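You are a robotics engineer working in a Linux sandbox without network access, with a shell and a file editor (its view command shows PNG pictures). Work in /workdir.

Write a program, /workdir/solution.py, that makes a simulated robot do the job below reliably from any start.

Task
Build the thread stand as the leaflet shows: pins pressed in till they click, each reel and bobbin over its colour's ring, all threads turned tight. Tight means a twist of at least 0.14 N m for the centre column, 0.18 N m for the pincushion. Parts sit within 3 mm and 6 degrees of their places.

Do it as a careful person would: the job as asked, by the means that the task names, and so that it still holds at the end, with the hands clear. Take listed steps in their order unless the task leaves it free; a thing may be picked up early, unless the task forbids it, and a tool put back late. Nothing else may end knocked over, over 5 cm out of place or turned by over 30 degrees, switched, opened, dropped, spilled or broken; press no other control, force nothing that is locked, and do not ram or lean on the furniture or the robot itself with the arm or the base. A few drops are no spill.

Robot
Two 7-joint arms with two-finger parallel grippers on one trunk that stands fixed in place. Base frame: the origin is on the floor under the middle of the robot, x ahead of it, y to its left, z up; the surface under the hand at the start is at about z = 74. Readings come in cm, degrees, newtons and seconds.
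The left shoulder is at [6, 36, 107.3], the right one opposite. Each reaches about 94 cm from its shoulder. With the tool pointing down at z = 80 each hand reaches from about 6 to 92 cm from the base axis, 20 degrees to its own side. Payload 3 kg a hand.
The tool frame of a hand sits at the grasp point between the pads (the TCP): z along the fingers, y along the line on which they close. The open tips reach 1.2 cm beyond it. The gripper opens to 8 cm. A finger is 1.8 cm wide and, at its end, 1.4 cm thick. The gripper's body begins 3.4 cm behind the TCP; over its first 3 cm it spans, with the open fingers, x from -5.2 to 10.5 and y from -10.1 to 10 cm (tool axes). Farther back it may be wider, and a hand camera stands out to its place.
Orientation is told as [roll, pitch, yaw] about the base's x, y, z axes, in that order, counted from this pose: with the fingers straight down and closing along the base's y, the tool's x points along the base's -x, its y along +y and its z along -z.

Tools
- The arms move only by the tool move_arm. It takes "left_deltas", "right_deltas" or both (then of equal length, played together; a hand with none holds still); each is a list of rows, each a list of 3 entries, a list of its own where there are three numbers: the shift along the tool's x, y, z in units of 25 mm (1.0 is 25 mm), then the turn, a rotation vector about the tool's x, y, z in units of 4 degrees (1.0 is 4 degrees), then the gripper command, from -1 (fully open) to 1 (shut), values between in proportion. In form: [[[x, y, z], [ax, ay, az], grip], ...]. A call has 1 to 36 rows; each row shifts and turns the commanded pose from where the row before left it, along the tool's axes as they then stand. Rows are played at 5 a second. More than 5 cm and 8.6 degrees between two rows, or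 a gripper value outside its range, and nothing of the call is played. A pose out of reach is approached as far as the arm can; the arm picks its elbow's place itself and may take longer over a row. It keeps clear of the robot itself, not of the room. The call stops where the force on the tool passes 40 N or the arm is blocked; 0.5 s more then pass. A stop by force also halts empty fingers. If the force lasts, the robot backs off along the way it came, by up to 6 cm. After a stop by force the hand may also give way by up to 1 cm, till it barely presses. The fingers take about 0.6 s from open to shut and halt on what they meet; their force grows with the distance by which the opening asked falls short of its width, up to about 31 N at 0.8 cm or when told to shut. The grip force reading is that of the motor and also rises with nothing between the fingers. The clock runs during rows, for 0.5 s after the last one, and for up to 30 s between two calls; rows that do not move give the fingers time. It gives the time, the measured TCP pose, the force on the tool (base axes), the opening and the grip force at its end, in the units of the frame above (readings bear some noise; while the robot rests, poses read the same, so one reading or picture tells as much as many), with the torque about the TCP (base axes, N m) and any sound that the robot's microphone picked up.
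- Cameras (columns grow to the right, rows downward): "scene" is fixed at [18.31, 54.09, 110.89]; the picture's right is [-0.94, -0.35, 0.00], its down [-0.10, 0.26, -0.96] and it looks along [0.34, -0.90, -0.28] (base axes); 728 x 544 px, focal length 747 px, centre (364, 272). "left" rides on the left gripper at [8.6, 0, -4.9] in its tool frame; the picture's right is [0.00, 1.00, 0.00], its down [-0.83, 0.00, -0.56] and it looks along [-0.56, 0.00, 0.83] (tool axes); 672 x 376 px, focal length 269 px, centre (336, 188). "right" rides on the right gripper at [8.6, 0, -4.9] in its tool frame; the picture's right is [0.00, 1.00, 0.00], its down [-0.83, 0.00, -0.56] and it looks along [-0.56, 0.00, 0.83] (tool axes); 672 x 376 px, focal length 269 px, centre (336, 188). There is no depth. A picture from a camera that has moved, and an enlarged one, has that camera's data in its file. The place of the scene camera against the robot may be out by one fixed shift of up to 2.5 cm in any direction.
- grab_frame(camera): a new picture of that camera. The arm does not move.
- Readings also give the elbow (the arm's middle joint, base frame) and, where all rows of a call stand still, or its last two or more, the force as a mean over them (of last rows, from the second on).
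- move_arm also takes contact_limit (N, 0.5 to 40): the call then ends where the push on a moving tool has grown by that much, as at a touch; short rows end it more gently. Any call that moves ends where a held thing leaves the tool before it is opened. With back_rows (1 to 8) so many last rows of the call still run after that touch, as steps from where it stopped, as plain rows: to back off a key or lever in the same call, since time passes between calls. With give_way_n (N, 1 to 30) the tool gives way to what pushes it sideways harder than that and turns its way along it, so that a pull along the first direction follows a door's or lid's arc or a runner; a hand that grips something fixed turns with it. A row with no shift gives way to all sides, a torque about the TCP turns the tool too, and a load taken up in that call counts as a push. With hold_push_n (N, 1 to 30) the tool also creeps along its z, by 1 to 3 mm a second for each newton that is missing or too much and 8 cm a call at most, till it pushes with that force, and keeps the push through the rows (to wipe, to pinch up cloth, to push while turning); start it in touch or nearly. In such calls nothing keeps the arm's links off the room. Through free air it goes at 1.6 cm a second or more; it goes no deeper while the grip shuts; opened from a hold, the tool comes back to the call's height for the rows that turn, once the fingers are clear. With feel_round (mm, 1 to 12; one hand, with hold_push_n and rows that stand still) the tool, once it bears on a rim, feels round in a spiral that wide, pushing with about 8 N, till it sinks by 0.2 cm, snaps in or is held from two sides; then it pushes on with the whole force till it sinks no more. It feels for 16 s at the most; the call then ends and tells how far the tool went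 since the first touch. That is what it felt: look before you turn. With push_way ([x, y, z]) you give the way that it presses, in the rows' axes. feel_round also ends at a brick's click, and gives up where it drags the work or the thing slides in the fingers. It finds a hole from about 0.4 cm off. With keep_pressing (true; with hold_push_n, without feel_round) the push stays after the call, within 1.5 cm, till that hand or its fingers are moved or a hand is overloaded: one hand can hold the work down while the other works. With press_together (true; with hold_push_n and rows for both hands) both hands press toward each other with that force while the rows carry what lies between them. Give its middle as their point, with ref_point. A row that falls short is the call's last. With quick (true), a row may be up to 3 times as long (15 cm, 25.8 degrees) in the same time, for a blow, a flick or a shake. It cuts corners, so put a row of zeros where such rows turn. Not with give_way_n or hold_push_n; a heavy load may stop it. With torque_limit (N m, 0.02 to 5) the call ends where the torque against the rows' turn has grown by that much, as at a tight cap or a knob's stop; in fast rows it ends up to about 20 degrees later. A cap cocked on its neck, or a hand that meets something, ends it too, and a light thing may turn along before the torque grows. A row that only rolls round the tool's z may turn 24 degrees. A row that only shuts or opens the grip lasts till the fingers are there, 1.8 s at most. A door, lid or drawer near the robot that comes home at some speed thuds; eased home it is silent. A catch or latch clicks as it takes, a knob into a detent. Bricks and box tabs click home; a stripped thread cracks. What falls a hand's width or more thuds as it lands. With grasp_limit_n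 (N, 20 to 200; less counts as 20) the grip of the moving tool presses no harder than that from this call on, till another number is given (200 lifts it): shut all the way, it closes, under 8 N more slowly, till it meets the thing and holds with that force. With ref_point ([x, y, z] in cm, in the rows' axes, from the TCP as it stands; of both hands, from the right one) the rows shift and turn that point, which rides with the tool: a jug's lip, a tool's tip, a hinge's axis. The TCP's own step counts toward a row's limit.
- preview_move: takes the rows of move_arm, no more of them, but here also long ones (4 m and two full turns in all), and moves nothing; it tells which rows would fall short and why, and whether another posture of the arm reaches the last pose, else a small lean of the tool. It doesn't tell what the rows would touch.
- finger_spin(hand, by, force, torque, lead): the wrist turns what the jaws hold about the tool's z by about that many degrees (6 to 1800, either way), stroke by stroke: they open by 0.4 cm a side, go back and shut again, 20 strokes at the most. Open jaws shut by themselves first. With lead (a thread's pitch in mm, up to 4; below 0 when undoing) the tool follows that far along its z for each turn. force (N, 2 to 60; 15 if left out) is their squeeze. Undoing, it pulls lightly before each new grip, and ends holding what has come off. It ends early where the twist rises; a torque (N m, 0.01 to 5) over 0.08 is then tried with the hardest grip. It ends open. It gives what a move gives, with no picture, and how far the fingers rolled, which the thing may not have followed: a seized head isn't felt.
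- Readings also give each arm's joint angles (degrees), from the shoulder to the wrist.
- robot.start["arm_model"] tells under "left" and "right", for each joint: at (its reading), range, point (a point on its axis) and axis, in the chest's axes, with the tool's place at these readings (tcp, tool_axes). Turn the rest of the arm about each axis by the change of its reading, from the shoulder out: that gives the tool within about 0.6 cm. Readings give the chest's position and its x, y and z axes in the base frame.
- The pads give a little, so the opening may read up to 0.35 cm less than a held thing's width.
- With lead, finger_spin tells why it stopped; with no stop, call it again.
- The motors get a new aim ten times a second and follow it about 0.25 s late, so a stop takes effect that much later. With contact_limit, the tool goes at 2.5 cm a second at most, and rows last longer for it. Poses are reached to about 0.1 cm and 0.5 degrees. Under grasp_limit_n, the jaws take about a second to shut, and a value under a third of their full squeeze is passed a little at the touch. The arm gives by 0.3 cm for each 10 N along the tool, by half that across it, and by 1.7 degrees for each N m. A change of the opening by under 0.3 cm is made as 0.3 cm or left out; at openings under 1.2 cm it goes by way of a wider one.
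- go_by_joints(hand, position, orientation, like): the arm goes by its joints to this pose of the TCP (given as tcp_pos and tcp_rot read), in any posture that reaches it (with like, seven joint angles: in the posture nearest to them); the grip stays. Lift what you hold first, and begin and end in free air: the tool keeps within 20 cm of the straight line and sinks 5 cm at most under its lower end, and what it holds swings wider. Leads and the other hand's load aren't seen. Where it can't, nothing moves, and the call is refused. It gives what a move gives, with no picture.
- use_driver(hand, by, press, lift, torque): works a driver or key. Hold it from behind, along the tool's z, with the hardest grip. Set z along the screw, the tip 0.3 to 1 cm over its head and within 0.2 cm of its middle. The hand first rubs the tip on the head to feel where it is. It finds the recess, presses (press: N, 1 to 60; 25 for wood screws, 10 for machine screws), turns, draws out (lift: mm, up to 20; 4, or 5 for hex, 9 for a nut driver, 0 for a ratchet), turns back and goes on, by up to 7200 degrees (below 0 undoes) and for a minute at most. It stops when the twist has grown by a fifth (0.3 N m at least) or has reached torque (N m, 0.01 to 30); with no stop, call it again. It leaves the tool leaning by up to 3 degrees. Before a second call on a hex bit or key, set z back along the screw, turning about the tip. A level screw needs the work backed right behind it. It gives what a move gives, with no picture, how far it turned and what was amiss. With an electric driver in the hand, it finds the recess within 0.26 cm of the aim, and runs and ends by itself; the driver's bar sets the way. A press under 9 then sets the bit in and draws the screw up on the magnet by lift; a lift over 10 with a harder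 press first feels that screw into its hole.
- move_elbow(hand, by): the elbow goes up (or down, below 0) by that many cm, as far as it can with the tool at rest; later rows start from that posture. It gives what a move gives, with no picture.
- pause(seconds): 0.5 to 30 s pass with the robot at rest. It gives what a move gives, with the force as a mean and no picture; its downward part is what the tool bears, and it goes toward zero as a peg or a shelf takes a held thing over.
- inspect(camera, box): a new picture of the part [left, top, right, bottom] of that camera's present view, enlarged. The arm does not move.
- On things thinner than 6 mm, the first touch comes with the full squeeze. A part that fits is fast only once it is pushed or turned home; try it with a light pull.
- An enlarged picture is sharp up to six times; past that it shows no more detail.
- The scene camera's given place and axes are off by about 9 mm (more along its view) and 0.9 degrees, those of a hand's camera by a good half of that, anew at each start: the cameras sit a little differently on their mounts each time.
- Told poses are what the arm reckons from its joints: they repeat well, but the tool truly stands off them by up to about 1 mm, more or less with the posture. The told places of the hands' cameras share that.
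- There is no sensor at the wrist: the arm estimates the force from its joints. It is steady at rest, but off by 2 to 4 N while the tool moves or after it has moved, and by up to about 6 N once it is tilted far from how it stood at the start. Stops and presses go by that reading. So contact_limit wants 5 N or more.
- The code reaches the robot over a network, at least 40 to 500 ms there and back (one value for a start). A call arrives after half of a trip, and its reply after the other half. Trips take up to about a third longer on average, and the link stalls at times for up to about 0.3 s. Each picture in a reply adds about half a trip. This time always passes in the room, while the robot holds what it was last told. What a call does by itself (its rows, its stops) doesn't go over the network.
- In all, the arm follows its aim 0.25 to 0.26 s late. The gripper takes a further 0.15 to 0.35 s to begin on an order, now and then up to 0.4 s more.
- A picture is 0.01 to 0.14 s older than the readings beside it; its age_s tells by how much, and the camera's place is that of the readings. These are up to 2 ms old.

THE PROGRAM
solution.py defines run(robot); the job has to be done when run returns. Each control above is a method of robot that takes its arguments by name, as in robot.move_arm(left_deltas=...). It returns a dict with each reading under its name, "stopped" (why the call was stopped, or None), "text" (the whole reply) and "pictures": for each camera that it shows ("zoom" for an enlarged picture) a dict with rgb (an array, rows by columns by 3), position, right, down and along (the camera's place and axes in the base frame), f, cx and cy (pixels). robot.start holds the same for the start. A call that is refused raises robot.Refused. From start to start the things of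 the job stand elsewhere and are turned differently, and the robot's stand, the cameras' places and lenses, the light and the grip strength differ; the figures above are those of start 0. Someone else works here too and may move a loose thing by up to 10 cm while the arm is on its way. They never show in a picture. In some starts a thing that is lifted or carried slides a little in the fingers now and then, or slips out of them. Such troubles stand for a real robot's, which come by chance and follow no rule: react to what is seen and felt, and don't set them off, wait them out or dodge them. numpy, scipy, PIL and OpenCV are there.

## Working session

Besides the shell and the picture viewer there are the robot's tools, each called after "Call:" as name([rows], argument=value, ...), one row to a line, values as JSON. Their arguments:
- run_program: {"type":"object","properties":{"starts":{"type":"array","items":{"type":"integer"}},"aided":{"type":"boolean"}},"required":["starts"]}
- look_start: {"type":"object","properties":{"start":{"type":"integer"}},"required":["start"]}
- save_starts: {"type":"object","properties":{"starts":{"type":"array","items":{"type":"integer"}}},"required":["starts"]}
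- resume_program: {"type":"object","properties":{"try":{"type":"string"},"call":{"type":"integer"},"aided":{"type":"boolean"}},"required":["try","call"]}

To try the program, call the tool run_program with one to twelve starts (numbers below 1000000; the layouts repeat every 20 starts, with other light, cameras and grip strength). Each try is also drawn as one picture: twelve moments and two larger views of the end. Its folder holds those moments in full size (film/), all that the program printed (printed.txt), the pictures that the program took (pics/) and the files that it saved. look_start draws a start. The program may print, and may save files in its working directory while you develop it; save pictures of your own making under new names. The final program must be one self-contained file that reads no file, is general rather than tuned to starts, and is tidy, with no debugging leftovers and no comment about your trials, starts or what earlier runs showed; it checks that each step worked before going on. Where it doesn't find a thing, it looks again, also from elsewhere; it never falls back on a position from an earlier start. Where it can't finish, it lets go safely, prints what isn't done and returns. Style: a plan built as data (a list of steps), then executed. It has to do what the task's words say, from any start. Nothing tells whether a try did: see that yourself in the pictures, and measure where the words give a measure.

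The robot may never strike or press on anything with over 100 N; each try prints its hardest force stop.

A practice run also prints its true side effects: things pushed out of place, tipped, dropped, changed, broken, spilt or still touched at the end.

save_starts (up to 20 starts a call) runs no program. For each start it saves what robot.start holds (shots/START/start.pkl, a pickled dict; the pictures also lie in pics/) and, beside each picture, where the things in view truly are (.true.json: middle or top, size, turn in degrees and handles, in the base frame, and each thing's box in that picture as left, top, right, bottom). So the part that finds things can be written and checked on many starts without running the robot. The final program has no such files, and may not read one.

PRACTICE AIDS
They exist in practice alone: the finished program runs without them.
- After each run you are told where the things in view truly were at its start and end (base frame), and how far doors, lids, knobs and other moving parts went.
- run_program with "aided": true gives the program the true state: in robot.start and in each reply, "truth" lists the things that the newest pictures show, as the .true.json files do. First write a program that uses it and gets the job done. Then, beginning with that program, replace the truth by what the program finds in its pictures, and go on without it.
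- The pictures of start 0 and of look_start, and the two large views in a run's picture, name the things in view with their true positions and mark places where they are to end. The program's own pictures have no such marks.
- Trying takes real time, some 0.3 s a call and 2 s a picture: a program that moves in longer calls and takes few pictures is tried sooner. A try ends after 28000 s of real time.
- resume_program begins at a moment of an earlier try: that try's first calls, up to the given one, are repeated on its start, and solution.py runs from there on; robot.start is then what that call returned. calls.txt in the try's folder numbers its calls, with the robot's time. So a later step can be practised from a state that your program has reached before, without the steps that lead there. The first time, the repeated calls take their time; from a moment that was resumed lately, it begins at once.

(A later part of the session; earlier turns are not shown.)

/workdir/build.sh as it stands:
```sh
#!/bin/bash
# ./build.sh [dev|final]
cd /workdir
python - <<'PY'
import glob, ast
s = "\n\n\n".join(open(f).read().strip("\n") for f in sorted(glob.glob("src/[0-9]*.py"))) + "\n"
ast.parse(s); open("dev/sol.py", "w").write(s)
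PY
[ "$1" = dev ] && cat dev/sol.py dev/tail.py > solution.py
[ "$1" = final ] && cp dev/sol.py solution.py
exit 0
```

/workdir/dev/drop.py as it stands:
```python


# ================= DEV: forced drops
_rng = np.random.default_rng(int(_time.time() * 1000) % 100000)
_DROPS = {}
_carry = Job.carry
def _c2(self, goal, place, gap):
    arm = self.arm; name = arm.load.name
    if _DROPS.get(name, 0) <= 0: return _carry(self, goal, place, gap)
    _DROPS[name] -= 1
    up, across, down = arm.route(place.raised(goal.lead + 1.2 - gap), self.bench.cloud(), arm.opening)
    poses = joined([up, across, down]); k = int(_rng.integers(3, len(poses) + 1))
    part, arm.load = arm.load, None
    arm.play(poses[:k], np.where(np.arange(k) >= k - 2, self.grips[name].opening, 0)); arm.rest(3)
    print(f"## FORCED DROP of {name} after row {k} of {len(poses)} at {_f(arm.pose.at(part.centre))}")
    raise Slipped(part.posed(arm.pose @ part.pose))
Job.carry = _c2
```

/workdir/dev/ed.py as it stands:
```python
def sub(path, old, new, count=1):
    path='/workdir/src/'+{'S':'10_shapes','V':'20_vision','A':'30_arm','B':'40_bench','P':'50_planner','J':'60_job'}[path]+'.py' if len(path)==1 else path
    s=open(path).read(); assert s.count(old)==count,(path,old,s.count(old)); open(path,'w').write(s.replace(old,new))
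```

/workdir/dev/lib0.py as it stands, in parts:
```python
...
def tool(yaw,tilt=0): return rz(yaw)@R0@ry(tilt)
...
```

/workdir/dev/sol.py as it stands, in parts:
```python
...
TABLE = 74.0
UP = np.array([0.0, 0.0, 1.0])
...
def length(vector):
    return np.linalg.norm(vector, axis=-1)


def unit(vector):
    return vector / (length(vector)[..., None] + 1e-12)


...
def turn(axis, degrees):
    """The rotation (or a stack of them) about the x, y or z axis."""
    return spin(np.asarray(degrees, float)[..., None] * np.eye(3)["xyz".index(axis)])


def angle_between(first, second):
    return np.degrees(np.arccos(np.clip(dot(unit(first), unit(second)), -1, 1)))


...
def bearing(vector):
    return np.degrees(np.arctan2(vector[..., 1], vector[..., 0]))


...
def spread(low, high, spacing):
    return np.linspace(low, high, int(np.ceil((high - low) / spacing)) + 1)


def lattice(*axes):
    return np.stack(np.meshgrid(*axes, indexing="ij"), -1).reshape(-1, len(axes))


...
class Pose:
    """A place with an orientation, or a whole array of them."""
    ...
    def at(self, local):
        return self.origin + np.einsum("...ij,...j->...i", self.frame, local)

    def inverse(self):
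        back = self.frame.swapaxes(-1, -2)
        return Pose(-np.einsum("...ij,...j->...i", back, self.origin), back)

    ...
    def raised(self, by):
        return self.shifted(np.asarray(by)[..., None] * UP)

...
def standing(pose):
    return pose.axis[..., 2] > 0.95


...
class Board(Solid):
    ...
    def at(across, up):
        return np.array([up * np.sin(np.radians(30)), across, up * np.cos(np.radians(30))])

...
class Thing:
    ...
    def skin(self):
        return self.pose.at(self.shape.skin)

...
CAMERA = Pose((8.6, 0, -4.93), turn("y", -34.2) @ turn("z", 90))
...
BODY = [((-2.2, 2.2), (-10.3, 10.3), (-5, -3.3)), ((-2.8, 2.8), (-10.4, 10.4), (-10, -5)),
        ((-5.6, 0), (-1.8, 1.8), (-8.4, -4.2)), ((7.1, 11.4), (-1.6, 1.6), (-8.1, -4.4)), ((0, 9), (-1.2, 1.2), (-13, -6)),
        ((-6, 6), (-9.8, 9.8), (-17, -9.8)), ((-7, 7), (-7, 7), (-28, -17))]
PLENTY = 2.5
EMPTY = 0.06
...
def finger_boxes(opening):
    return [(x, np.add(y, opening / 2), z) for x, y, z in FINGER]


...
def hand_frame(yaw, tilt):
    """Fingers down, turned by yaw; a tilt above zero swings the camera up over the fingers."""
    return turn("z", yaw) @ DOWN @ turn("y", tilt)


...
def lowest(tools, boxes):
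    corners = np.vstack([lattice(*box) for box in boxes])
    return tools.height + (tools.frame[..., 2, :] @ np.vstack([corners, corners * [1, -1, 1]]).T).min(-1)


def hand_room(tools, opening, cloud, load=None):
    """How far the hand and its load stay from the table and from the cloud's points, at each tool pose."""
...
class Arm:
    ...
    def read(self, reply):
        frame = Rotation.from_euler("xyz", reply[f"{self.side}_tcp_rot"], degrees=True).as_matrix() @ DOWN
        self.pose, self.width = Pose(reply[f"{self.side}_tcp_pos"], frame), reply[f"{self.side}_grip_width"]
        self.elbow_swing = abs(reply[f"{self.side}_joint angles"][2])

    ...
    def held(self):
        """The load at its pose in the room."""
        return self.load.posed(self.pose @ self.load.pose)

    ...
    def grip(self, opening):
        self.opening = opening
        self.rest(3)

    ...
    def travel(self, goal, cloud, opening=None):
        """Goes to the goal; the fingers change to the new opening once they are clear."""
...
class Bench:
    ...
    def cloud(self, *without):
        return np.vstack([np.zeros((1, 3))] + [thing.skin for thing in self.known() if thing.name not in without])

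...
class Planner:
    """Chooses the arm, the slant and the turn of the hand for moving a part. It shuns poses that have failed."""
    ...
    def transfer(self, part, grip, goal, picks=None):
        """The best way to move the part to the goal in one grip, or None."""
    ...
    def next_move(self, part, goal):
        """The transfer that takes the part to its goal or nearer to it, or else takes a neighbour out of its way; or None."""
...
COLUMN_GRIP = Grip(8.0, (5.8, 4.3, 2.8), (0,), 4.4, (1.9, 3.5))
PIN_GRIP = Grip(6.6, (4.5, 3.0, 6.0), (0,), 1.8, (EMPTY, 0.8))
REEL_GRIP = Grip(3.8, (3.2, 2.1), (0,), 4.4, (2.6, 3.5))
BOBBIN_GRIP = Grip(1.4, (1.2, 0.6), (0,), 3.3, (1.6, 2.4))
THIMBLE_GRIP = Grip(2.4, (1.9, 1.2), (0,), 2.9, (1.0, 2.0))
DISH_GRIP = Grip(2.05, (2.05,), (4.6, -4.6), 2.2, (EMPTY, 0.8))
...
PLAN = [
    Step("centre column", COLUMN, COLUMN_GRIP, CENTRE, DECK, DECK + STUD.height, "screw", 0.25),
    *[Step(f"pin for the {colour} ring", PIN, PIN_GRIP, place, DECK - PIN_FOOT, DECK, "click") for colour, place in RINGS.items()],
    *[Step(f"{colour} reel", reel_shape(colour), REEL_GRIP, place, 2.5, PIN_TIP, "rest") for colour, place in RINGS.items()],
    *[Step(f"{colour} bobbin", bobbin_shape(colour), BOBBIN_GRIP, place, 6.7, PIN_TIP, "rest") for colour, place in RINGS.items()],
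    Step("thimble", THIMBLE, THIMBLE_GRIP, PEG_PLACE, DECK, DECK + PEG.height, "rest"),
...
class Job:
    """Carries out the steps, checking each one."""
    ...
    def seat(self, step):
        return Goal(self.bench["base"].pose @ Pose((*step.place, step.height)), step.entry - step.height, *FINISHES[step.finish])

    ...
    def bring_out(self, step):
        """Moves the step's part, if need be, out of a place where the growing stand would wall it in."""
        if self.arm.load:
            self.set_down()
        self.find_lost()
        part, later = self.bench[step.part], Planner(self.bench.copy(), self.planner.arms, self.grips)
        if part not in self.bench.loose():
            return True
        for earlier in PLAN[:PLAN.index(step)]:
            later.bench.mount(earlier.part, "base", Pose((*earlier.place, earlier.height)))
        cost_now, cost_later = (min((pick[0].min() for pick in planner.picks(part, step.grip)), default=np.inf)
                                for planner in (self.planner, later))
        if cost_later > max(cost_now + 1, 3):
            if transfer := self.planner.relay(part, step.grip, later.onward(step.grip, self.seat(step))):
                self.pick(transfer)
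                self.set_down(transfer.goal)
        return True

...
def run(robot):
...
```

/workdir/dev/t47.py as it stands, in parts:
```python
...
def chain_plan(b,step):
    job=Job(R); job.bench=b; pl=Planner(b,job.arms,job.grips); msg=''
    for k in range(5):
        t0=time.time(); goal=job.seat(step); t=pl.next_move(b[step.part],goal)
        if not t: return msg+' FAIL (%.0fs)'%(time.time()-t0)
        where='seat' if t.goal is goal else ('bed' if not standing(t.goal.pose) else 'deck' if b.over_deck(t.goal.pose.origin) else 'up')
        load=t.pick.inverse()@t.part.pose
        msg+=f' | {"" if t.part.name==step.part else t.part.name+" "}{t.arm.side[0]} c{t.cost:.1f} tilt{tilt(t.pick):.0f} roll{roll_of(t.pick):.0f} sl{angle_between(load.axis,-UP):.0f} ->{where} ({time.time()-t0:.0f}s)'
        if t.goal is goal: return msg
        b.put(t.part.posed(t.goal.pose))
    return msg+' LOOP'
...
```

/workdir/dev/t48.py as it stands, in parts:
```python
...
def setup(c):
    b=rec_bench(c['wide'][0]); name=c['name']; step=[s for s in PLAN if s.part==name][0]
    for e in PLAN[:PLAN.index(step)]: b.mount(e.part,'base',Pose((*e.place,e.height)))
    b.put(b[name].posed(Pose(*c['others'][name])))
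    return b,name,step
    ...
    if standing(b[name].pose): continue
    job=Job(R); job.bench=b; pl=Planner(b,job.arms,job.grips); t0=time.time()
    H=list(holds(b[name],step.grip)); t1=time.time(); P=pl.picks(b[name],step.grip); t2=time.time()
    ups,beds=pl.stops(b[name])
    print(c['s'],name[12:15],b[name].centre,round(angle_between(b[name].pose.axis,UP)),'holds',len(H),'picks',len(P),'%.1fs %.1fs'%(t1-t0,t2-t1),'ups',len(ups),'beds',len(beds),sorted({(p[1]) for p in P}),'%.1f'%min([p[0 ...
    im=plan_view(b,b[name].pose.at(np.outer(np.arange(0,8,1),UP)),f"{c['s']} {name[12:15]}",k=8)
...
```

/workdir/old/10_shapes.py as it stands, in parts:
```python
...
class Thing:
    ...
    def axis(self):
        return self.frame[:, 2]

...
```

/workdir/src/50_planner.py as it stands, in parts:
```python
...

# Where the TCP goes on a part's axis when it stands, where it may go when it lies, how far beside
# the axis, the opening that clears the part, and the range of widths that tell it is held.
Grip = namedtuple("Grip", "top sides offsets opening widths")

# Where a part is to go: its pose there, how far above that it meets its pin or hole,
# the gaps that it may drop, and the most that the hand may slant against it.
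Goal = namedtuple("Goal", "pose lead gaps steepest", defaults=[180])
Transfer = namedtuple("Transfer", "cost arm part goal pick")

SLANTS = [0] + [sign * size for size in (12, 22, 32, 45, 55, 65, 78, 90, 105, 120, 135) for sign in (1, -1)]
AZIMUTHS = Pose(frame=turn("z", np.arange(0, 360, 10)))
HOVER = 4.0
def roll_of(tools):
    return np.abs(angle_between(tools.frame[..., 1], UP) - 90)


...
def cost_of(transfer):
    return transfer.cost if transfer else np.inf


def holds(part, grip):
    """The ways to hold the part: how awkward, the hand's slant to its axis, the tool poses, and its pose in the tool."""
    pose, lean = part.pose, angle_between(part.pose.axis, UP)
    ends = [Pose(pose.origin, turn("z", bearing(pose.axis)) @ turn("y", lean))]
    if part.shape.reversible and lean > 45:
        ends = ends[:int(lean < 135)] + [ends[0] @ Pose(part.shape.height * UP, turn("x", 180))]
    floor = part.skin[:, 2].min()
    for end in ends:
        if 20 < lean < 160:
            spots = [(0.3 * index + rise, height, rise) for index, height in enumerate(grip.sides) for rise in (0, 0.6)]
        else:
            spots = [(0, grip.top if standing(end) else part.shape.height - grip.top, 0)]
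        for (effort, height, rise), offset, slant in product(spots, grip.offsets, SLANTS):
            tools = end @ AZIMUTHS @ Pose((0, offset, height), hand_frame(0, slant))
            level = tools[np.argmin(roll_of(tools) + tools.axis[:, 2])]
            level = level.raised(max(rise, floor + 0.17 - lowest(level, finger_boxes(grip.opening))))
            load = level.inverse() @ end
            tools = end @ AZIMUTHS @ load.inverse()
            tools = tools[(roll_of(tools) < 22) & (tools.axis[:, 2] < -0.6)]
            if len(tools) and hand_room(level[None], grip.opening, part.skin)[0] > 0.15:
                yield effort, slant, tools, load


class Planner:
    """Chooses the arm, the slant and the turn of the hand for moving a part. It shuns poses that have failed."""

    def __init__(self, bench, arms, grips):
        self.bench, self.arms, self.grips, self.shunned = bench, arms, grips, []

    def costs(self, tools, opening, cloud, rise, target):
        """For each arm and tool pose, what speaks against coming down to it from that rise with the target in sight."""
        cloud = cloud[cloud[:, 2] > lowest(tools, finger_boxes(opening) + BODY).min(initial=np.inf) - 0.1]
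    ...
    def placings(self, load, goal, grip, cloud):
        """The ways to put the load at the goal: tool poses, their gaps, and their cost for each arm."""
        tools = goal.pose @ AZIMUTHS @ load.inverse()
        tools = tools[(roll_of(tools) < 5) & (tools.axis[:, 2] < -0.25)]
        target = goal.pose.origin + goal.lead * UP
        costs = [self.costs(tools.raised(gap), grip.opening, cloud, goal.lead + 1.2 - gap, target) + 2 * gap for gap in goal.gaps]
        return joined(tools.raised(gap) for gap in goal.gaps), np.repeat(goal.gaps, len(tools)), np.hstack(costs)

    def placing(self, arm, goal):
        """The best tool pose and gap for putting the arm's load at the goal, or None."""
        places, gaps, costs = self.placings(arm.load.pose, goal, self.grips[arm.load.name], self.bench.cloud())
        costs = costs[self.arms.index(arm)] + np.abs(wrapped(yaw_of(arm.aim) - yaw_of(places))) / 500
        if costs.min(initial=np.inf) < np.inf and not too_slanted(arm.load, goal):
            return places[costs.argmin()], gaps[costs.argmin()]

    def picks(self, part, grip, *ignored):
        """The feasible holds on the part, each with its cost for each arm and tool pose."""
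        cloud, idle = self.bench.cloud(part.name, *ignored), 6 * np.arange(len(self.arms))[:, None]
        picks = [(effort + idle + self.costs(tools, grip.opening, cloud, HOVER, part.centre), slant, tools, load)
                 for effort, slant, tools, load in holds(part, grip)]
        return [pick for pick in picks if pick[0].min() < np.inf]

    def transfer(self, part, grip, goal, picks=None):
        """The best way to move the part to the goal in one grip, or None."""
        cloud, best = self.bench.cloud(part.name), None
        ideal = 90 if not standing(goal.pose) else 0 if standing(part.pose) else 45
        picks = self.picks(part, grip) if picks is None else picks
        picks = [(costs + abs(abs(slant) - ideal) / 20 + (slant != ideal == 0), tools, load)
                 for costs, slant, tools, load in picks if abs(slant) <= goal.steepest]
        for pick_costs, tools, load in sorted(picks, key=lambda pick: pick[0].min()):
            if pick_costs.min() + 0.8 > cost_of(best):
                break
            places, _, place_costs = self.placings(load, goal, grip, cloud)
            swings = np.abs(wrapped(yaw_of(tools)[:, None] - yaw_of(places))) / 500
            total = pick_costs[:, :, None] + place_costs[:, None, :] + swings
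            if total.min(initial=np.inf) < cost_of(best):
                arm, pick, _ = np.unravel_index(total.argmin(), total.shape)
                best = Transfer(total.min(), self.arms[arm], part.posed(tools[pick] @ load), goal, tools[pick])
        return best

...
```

View /workdir/pics/a.png

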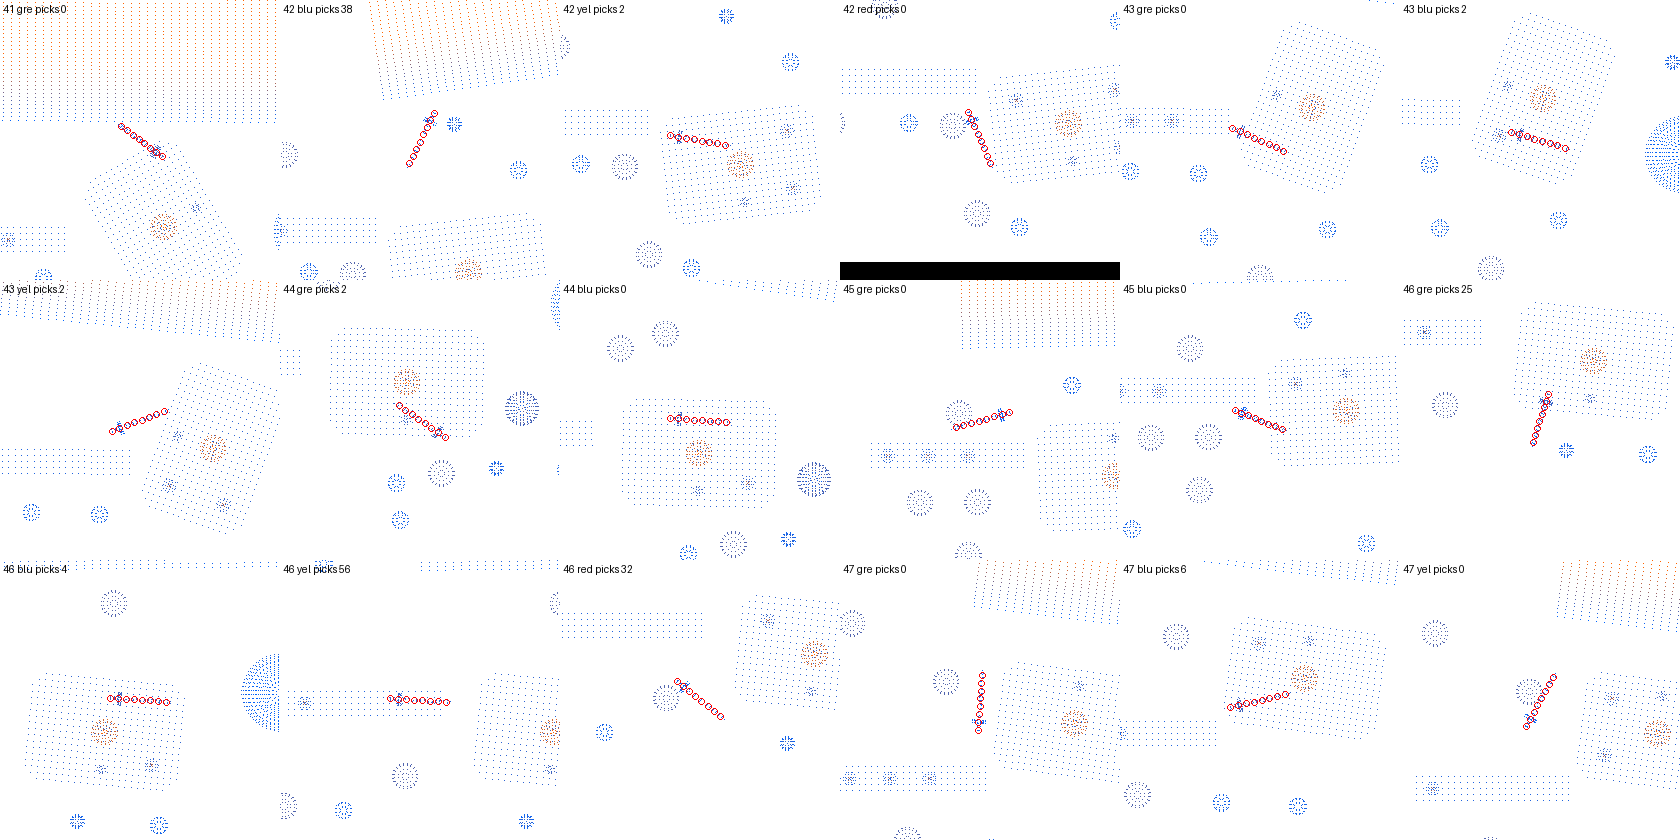

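```bash
cd /workdir && cp -r src old/src_ctx6 && cd dev && cat ed.py && python - <<'E'
from ed import sub
sub('P','''# Where the TCP goes on a part's axis when it stands, where it may go when it lies, how far beside
# the axis, the opening that clears the part, and the range of widths that tell it is held.
Grip = namedtuple("Grip", "top sides offsets opening widths")
''','''# Where the TCP goes on a part's axis when it stands, where it may go when it lies, how far beside
# the axis, the opening that clears the part, and the range of widths that tell it is held.
Grip = namedtuple("Grip", "top sides offsets opening widths endwise", defaults=[None])
# The same for jaws that close along the axis of a lying part, with the TCP that much above the axis.
Pinch = namedtuple("Pinch", "height rises offsets opening widths")
Hold = namedtuple("Hold", "costs slant tools load grip")
''')
sub('P','''"cost arm part goal pick")''','''"cost arm part goal pick grip")''')
s=open('/workdir/src/50_planner.py').read()
a=s.index('def holds('); b=s.index('class Planner')
s=s[:a]+'''def holds(part, grip):
    """The ways to hold the part: how awkward, the hand's slant to its axis, the tool poses, and its pose in the tool."""
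    pose, lean = part.pose, angle_between(part.pose.axis, UP)
    ends = [Pose(pose.origin, turn("z", bearing(pose.axis)) @ turn("y", lean))]
    if part.shape.reversible and lean > 45:
        ends = ends[:int(lean < 135)] + [ends[0] @ Pose(part.shape.height * UP, turn("x", 180))]
    floor, pinch = max(part.skin[:, 2].min(), TABLE), grip.endwise
    for end in ends:
        if 20 < lean < 160:
            spots = [(grip, 0.3 * index, height, rise, slant, 0)
                     for index, height in enumerate(grip.sides) for rise in (0, 0.6) for slant in SLANTS]
            spots += [(pinch, 3, pinch.height, rise, 90, twist) for twist in (90, -90) if pinch and end is ends[0] for rise in pinch.rises]
        else:
            spots = [(grip, 0, grip.top if standing(end) else part.shape.height - grip.top, 0, slant, 0) for slant in SLANTS]
        for jaws, effort, height, rise, slant, twist in spots:
            for offset in jaws.offsets:
                tools = end @ AZIMUTHS @ Pose((0, offset, height), hand_frame(0, slant) @ turn("z", twist))
                level = tools[np.argmin(roll_of(tools) + tools.axis[:, 2])]
                level = level.raised(max(rise, floor + 0.17 - lowest(level, finger_boxes(jaws.opening))))
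                load = level.inverse() @ end
                tools = end @ AZIMUTHS @ load.inverse()
                tools = tools[(roll_of(tools) < 27) & (tools.axis[:, 2] < -0.6)]
                if len(tools) and hand_room(level[None], jaws.opening, part.skin)[0] > 0.1:
                    yield Hold(effort + rise + abs(offset) * bool(twist), slant, tools, load, jaws)


'''+s[b:]
open('/workdir/src/50_planner.py','w').write(s)
sub('P','''    def placing(self, arm, goal):
        """The best tool pose and gap for putting the arm's load at the goal, or None."""
        places, gaps, costs = self.placings(arm.load.pose, goal, self.grips[arm.load.name], self.bench.cloud())''','''    def placing(self, arm, goal, grip):
        """The best tool pose and gap for putting the arm's load at the goal, or None."""
        places, gaps, costs = self.placings(arm.load.pose, goal, grip, self.bench.cloud())''')
sub('P','''        picks = [(effort + idle + self.costs(tools, grip.opening, cloud, HOVER, part.centre), slant, tools, load)
                 for effort, slant, tools, load in holds(part, grip)]
        return [pick for pick in picks if pick[0].min() < np.inf]
''','''        picks = [hold._replace(costs=hold.costs + idle + self.costs(hold.tools, hold.grip.opening, cloud, HOVER, part.centre))
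                 for hold in holds(part, grip)]
        return [pick for pick in picks if pick.costs.min() < np.inf]
''')
sub('P','''        picks = [(costs + abs(abs(slant) - ideal) / 20 + (slant != ideal == 0), tools, load)
                 for costs, slant, tools, load in picks if abs(slant) <= goal.steepest]
        for pick_costs, tools, load in sorted(picks, key=lambda pick: pick[0].min()):
            if pick_costs.min() + 0.8 > cost_of(best):
                break
            places, _, place_costs = self.placings(load, goal, grip, cloud)''','''        picks = [pick._replace(costs=pick.costs + abs(abs(pick.slant) - ideal) / 20 + (pick.slant != ideal == 0))
                 for pick in picks if abs(pick.slant) <= goal.steepest]
        for pick_costs, _, tools, load, jaws in sorted(picks, key=lambda pick: pick.costs.min()):
            if pick_costs.min() + 0.8 > cost_of(best):
                break
            places, _, place_costs = self.placings(load, goal, jaws, cloud)''')
sub('P','''goal, tools[pick])''','''goal, tools[pick], jaws)''')
sub('J','''PIN_GRIP = Grip(6.6, (4.5, 3.0, 6.0), (0,), 1.8, (EMPTY, 0.8))
REEL_GRIP = Grip(3.8, (3.2, 2.1), (0,), 4.4, (2.6, 3.5))
BOBBIN_GRIP = Grip(1.4, (1.2, 0.6), (0,), 3.3, (1.6, 2.4))
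THIMBLE_GRIP = Grip(2.4, (1.9, 1.2), (0,), 2.9, (1.0, 2.0))''','''PIN_GRIP = Grip(6.6, (4.5, 3.0, 6.0, 6.9), (0,), 1.8, (EMPTY, 0.8), Pinch(1.15, (1.6,), (0, 0.5, -0.5), 1.3, (EMPTY, 0.5)))
REEL_GRIP = Grip(3.8, (3.2, 2.1), (0,), 4.4, (2.6, 3.5), Pinch(2.1, (0.3, 1.3), (0,), 5.4, (3.7, 4.5)))
BOBBIN_GRIP = Grip(1.4, (1.2, 0.6), (0,), 3.3, (1.6, 2.4), Pinch(0.6, (0.4, 1.1), (0,), 2.3, (0.7, 1.4)))
THIMBLE_GRIP = Grip(2.4, (1.9, 1.2), (0,), 2.9, (1.0, 2.0), Pinch(1.1, (0.5,), (0,), 3.3, (1.7, 2.5)))''')
sub('J','''pick[0].min() for pick in planner''','''pick.costs.min() for pick in planner''')
E
cd .. && ./build.sh && cd dev && sed -i 's/p\[1\]/(p.slant if isinstance(p.grip,Grip) else 999)/; s/p\[0\].min/p.costs.min/' t48.py && python t48.py
```

```text
def sub(path, old, new, count=1):
    path='/workdir/src/'+{'S':'10_shapes','V':'20_vision','A':'30_arm','B':'40_bench','P':'50_planner','J':'60_job'}[path]+'.py' if len(path)==1 else path
    s=open(path).read(); assert s.count(old)==count,(path,old,s.count(old)); open(path,'w').write(s.replace(old,new))
41 gre [ 77.  -23.   75.8] 116 holds 75 picks 0 0.2s 1.5s ups 5 beds 26 [] 99.0
42 blu [ 60.8 -14.1  74.6] 95 holds 94 picks 52 0.1s 1.8s ups 5 beds 25 [-90, -78, -65, -55, 78, 90, 105] 1.3
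42 yel [ 47.3 -15.1  76.8] 95 holds 110 picks 8 0.1s 1.9s ups 5 beds 26 [135, 999] 3.1
42 red [42.2 -9.1 74.6] 97 holds 94 picks 0 0.2s 2.1s ups 5 beds 26 [] 99.0
43 gre [ 62.2 -22.6  76.5] 90 holds 116 picks 6 0.2s 2.1s ups 5 beds 21 [999] 7.3
43 blu [ 61.  -28.7  76.8] 95 holds 110 picks 8 0.1s 1.8s ups 5 beds 22 [-65, -55, 65] 4.0
43 yel [ 69.8 -19.9  74.5] 95 holds 94 picks 8 0.2s 2.1s ups 5 beds 19 [120, 999] 2.8
44 gre [ 57.2 -23.4  76.9] 95 holds 110 picks 8 0.2s 2.4s ups 5 beds 20 [135, 999] 3.8
44 blu [ 66.  -22.   76.8] 95 holds 110 picks 3 0.2s 2.5s ups 5 beds 23 [999] 7.4
45 gre [63.9 -8.1 74.5] 94 holds 102 picks 6 0.2s 2.5s ups 5 beds 16 [-105, 105, 120] 3.1
45 blu [ 55.8 -14.2  75.8] 65 holds 112 picks 0 0.2s 2.6s ups 5 beds 20 [] 99.0
46 gre [ 53.6 -15.9  75.8] 116 holds 75 picks 39 0.2s 1.8s ups 5 beds 22 [-120, -90, -78, -65, 90, 105, 120, 135] 2.7
46 blu [ 65.  -27.1  76.9] 95 holds 110 picks 13 0.2s 1.9s ups 5 beds 24 [-65, -55, -45, 65, 999] 3.2
46 yel [64.9 -6.  76.2] 96 holds 110 picks 82 0.2s 2.3s ups 4 beds 25 [-120, -105, -90, -78, -65, -55, 78, 90, 105, 120, 135, 999] 3.2
46 red [55.2 -8.3 74.7] 95 holds 102 picks 54 0.2s 2.5s ups 5 beds 22 [-120, -105, -90, -78, -65, -55, 78, 90, 105, 999] 2.5
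47 gre [69.3 -7.8 74.6] 95 holds 102 picks 4 0.2s 2.3s ups 5 beds 17 [999] 7.3
47 blu [ 63.7 -14.1  76.9] 95 holds 110 picks 12 0.2s 2.1s ups 5 beds 16 [-120, -105, 135, 999] 3.8
47 yel [70.6 -5.  74.7] 95 holds 102 picks 1 0.2s 2.3s ups 5 beds 17 [999] 16.4
```

```bash
cd /workdir/dev && python - <<'E'
from ed import sub
sub('P','''for rise in (0, 0.6) for slant in SLANTS]''','''for rise in (0, 0.6, 0.95) for slant in SLANTS]''')
sub('P','''yield Hold(effort + rise + abs(offset) * bool(twist), slant''','''yield Hold(effort + rise ** 2 + abs(offset) * bool(twist), slant''')
sub('P','''spots += [(pinch, 3, pinch''','''spots += [(pinch, 1.5, pinch''')
sub('J','''        self.arm, self.site = self.arms[0], None''','''        self.arm, self.grip, self.site = self.arms[0], None, None''')
sub('J','''        grip = self.grips[name]
        arm.travel(tool.raised(HOVER)''','''        grip = self.grip = transfer.grip
        arm.travel(tool.raised(HOVER)''')
sub('J','''self.arm.grip(self.grips[part.name].opening)''','''self.arm.grip(self.grip.opening)''')
sub('J','''self.planner.placing(arm, goal)''','''self.planner.placing(arm, goal, self.grip)''',2)
sub('J','''        self.grips = {step.part: step.grip for step in PLAN}
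        self.planner = Planner(self.bench, self.arms[:1], self.grips)''','''        self.planner = Planner(self.bench, self.arms[:1], {step.part: step.grip for step in PLAN})''')
sub('J','''self.planner.arms, self.grips)''','''self.planner.arms, self.planner.grips)''')
E
sed -i 's/job\.grips/job.planner.grips/' t47.py t48.py; sed -i 's/self.grips\[name\].opening/self.grip.opening/' drop.py; sed -i "s/sl{angle_between(load.axis,-UP):.0f}/sl{angle_between(load.axis,-UP):.0f}{' PINCH' if isinstance(t.grip,Pinch) else ''}/" t47.py
cd .. && ./build.sh && cd dev && (python t47.py 0 > a.txt & python t47.py 1 > b.txt; wait; cat a.txt b.txt)
```

```text
Still running in the background as job /tmp/bash_jobs.1000/3cedeb9a09df (pid 5914).
```

```bash
cd /workdir/dev; cat a.txt b.txt
```

```text
41 gre [ 77.  -23.   75.8] 116  FAIL (11s)
41 yel [64.5 -1.5 78.5] 0  | r c1.9 tilt-0 roll0 sl0 ->seat (0s)
42 blu [ 60.8 -14.1  74.6] 95  | r c5.4 tilt40 roll0 sl55 ->deck (23s) | r c2.5 tilt0 roll0 sl0 ->seat (0s)
42 red [42.2 -9.1 74.6] 97  | green reel r c1.6 tilt0 roll0 sl0 ->up (9s) | l c16.0 tilt0 roll7 sl90 PINCH ->bed (42s) | r c5.1 tilt-25 roll0 sl65 ->up (17s) | r c2.1 tilt-0 roll0 sl0 ->seat (0s)
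43 blu [ 61.  -28.7  76.8] 95  | r c7.0 tilt40 roll0 sl55 ->deck (9s) | r c2.1 tilt-0 roll0 sl0 ->seat (0s)
44 gre [ 57.2 -23.4  76.9] 95  | r c8.3 tilt20 roll5 sl90 PINCH ->bed (59s) | r c3.8 tilt35 roll0 sl55 ->deck (9s) | r c2.4 tilt-0 roll0 sl0 ->seat (0s)
44 yel [64.5  3.6 78.5] 0  | r c1.8 tilt-0 roll0 sl0 ->seat (0s)
45 blu [ 55.8 -14.2  75.8] 65  | r c10.7 tilt3 roll27 sl65 ->deck (21s) | r c2.4 tilt-0 roll0 sl0 ->seat (0s)
46 blu [ 65.  -27.1  76.9] 95  | r c4.5 tilt50 roll0 sl45 ->deck (8s) | r c2.1 tilt0 roll0 sl0 ->seat (0s)
46 red [55.2 -8.3 74.7] 95  | l c11.5 tilt40 roll0 sl55 ->deck (21s) | r c2.1 tilt0 roll0 sl0 ->seat (0s)
47 blu [ 63.7 -14.1  76.9] 95  | r c8.0 tilt40 roll0 sl135 ->bed (52s) | r c4.7 tilt-25 roll0 sl65 ->deck (26s) | r c2.1 tilt0 roll0 sl0 ->seat (0s)
41 blu [ 68.  -14.4  77.9] 0  | r c1.8 tilt-0 roll0 sl0 ->seat (0s)
42 gre [49.5 -6.6 78.5] 0  | r c2.6 tilt-0 roll0 sl0 ->seat (0s)
42 yel [ 47.3 -15.1  76.8] 95  | r c7.9 tilt30 roll5 sl90 PINCH ->bed (51s) | r c4.9 tilt-25 roll0 sl65 ->up (14s) | r c1.9 tilt-0 roll0 sl0 ->seat (0s)
43 gre [ 62.2 -22.6  76.5] 90  | r c8.4 tilt-10 roll0 sl90 PINCH ->bed (50s) | r c4.2 tilt45 roll0 sl45 ->deck (9s) | r c2.1 tilt-0 roll0 sl0 ->seat (0s)
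43 yel [ 69.8 -19.9  74.5] 95  | r c8.1 tilt-20 roll5 sl90 PINCH ->bed (56s) | r c4.1 tilt45 roll0 sl45 ->deck (7s) | r c2.1 tilt0 roll0 sl0 ->seat (0s)
44 blu [ 66.  -22.   76.8] 95  | r c8.5 tilt40 roll5 sl90 PINCH ->bed (86s) | r c3.7 tilt45 roll0 sl45 ->deck (8s) | r c2.1 tilt0 roll0 sl0 ->seat (0s)
45 gre [63.9 -8.1 74.5] 94  | r c6.5 tilt-11 roll0 sl105 ->bed (51s) | r c5.4 tilt35 roll0 sl55 ->deck (27s) | r c2.2 tilt0 roll0 sl0 ->seat (0s)
46 gre [ 53.6 -15.9  75.8] 116  | r c5.4 tilt26 roll0 sl90 ->bed (95s) | r c4.8 tilt35 roll0 sl55 ->deck (27s) | r c2.3 tilt0 roll0 sl0 ->seat (0s)
46 yel [64.9 -6.  76.2] 96  | r c6.0 tilt18 roll0 sl78 ->bed (70s) | r c4.5 tilt45 roll0 sl45 ->up (11s) | r c1.8 tilt-0 roll0 sl0 ->seat (0s)
```

```bash
cd /workdir/dev; cat > t49.py <<'E'
from t48 import *
import cProfile,pstats
c=[c for c in pickle.load(open('pins.pkl','rb')) if c['s']==46 and 'yel' in c['name']][0]
b,name,step=setup(c); job=Job(R); job.bench=b; pl=Planner(b,job.arms,job.planner.grips); print(len(b.cloud()))
cProfile.run('t=pl.next_move(b[name],job.seat(step))','p.out'); print(t.cost); pstats.Stats('p.out').sort_stats('cumtime').print_stats(16)
E
sleep 100; cat a.txt b.txt | grep ^47; python t49.py | cut -c1-150
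```

```text
47 blu [ 63.7 -14.1  76.9] 95  | r c8.0 tilt40 roll0 sl135 ->bed (52s) | r c4.7 tilt-25 roll0 sl65 ->deck (26s) | r c2.1 tilt0 roll0 sl0 ->seat (0s)
47 gre [69.3 -7.8 74.6] 95  | r c8.4 tilt20 roll5 sl90 PINCH ->bed (49s) | r c6.6 tilt-25 roll0 sl65 ->deck (23s) | r c2.1 tilt0 roll0 sl0 ->seat (0s)
47 yel [70.6 -5.  74.7] 95  | l c19.7 tilt20 roll5 sl90 PINCH ->bed (34s) | r c7.7 tilt-25 roll0 sl65 ->deck (19s) | r c2.2 tilt0 roll0 sl0 ->seat (0s)
9384
5.95262417858883
Sun Dec 27 21:18:11 2026    p.out

         46065126 function calls (46042772 primitive calls) in 92.294 seconds

   Ordered by: cumulative time
   List reduced from 202 to 16 due to restriction <16>

   ncalls  tottime  percall  cumtime  percall filename:lineno(function)
        1    0.000    0.000   92.297   92.297 {built-in method builtins.exec}
        1    0.000    0.000   92.297   92.297 <string>:1(<module>)
        1    0.000    0.000   92.297   92.297 /workdir/dev/sol.py:1317(next_move)
        1    0.005    0.005   87.380   87.380 /workdir/dev/sol.py:1296(relay)
     4822    5.130    0.001   84.683    0.018 /workdir/dev/sol.py:1229(costs)
    19288   16.158    0.001   51.799    0.003 /workdir/dev/sol.py:791(ease)
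       12    0.040    0.003   51.299    4.275 /workdir/dev/sol.py:1260(picks)
       45    0.093    0.002   45.861    1.019 /workdir/dev/sol.py:1267(transfer)
     2728    0.106    0.000   40.710    0.015 /workdir/dev/sol.py:1245(placings)
    19288    6.857    0.000   29.452    0.002 /workdir/dev/sol.py:770(posture)
       10    0.000    0.000   23.352    2.335 {built-in method builtins.min}
       40    0.003    0.000   23.351    0.584 /workdir/dev/sol.py:1307(<genexpr>)
    16242    7.657    0.000   22.131    0.001 /workdir/dev/sol.py:701(hand_room)
    40690    0.963    0.000   15.836    0.000 /workdir/dev/sol.py:696(lowest)
   220792    0.879    0.000   13.737    0.000 /workdir/dev/sol.py:86(lattice)
  1956440   11.418    0.000   11.418    0.000 {method 'reduce' of 'numpy.ufunc' objects}
```

```bash
cd /workdir/dev && python - <<'E'
from ed import sub
sub('A','''    corners = np.vstack([lattice(*box) for box in boxes])''','''    corners = np.array([corner for box in boxes for corner in product(*box)])''')
sub('A','''        gaps = np.minimum(cKDTree(cloud).query(forearm, distance_upper_bound=10)[0], forearm[..., 2] - TABLE)
        return np.where(gaps.min(-1) > 8.5, margin, -90)''','''        tall = cKDTree(cloud[cloud[:, 2] > forearm[..., 2].min(initial=np.inf) - FOREARM_ROOM], balanced_tree=False)
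        gaps = np.minimum(tall.query(forearm, distance_upper_bound=10)[0], forearm[..., 2] - TABLE)
        return np.where(gaps.min(-1) > FOREARM_ROOM, margin, -90)''')
sub('A','''PLENTY = 2.5
''','''PLENTY, FOREARM_ROOM = 2.5, 8.5
''')
sub('P','''        cloud = cloud[cloud[:, 2] > lowest(tools, finger_boxes(opening) + BODY).min(initial=np.inf) - 0.1]
        ease = np.array([np.minimum(arm.ease(tools, cloud), arm.ease(tools.raised(rise), cloud)) for arm in self.arms])
        room = np.where((ease > 0).any(0), PLENTY, 0)
        for height in spread(0, rise, 2):
            open_ones = np.flatnonzero(room > 0.2)
            room[open_ones] = np.minimum(room[open_ones], hand_room(tools[open_ones].raised(height), opening, cloud))
        rays = target + unit(tools.raised(rise).at(CAMERA.origin) - target)[:, None] * np.arange(2.5, 12, 0.5)[:, None]
        blind = cKDTree(cloud).query(rays, distance_upper_bound=1)[0].min(1) < 0.8
''','''        cloud = cloud[cloud[:, 2] > lowest(tools, finger_boxes(opening) + BODY).min(initial=np.inf) - 0.1]
        distances = length(cloud - target)
        room, near = np.full(len(tools), PLENTY), cloud[distances < 30]
        for height in spread(0, rise, 2):
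            clear = np.flatnonzero(room > 0.2)
            room[clear] = np.minimum(room[clear], hand_room(tools[clear].raised(height), opening, near))
            if not (room > 0.2).any():
                return np.full((len(self.arms), len(tools)), np.inf)
        ease = np.array([arm.ease(tools.raised(np.array([[0], [rise]])), cloud).min(0) for arm in self.arms])
        rays = target + unit(tools.raised(rise).at(CAMERA.origin) - target)[:, None] * np.arange(2.5, 12, 0.5)[:, None]
        blind = cKDTree(cloud[distances < 13]).query(rays, distance_upper_bound=1)[0].min(1) < 0.8
''')
sub('A','''    for index in range(len(tools)):
        local = np.float32((cloud''','''    for index in np.flatnonzero(room > 0):
        local = np.float32((cloud''')
E
cd .. && ./build.sh && cd dev && python t49.py | cut -c1-150
```

```text
9384
5.95262417858883
Sun Dec 27 21:19:05 2026    p.out

         9349573 function calls (9335495 primitive calls) in 21.074 seconds

   Ordered by: cumulative time
   List reduced from 197 to 16 due to restriction <16>

   ncalls  tottime  percall  cumtime  percall filename:lineno(function)
        1    0.000    0.000   21.076   21.076 {built-in method builtins.exec}
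        1    0.000    0.000   21.076   21.076 <string>:1(<module>)
        1    0.001    0.001   21.076   21.076 /workdir/dev/sol.py:1321(next_move)
        1    0.006    0.006   19.514   19.514 /workdir/dev/sol.py:1300(relay)
     4822    1.411    0.000   16.524    0.003 /workdir/dev/sol.py:1230(costs)
       12    0.032    0.003   14.005    1.167 /workdir/dev/sol.py:1264(picks)
       45    0.072    0.002    8.588    0.191 /workdir/dev/sol.py:1271(transfer)
     3356    1.127    0.000    7.198    0.002 /workdir/dev/sol.py:791(ease)
     2728    0.073    0.000    6.830    0.003 /workdir/dev/sol.py:1249(placings)
    10047    3.939    0.000    6.136    0.001 /workdir/dev/sol.py:701(hand_room)
     3356    1.293    0.000    5.454    0.002 /workdir/dev/sol.py:770(posture)
     1806    0.136    0.000    3.199    0.002 /workdir/dev/sol.py:1198(holds)
       10    0.000    0.000    3.023    0.302 {built-in method builtins.min}
       40    0.002    0.000    3.023    0.076 /workdir/dev/sol.py:1311(<genexpr>)
   540090    2.431    0.000    2.431    0.000 {method 'reduce' of 'numpy.ufunc' objects}
    79859    0.366    0.000    2.255    0.000 /workdir/dev/sol.py:105(__init__)
```

```bash
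cd /workdir/dev && python - <<'E'
from ed import sub
sub('P','cloud[distances < 30]','cloud[distances < 36]')
E
cd .. && ./build.sh dev && cat dev/log.sh
```

```text
#!/bin/bash
sed -E 's/ ?\|? ?(left|right)_mean force: \[[^]]*\]//g; s/ ?\|? ?(left|right) joints allow[^]]*\]//g; s/np.float64//g' "$1/printed.txt"
```

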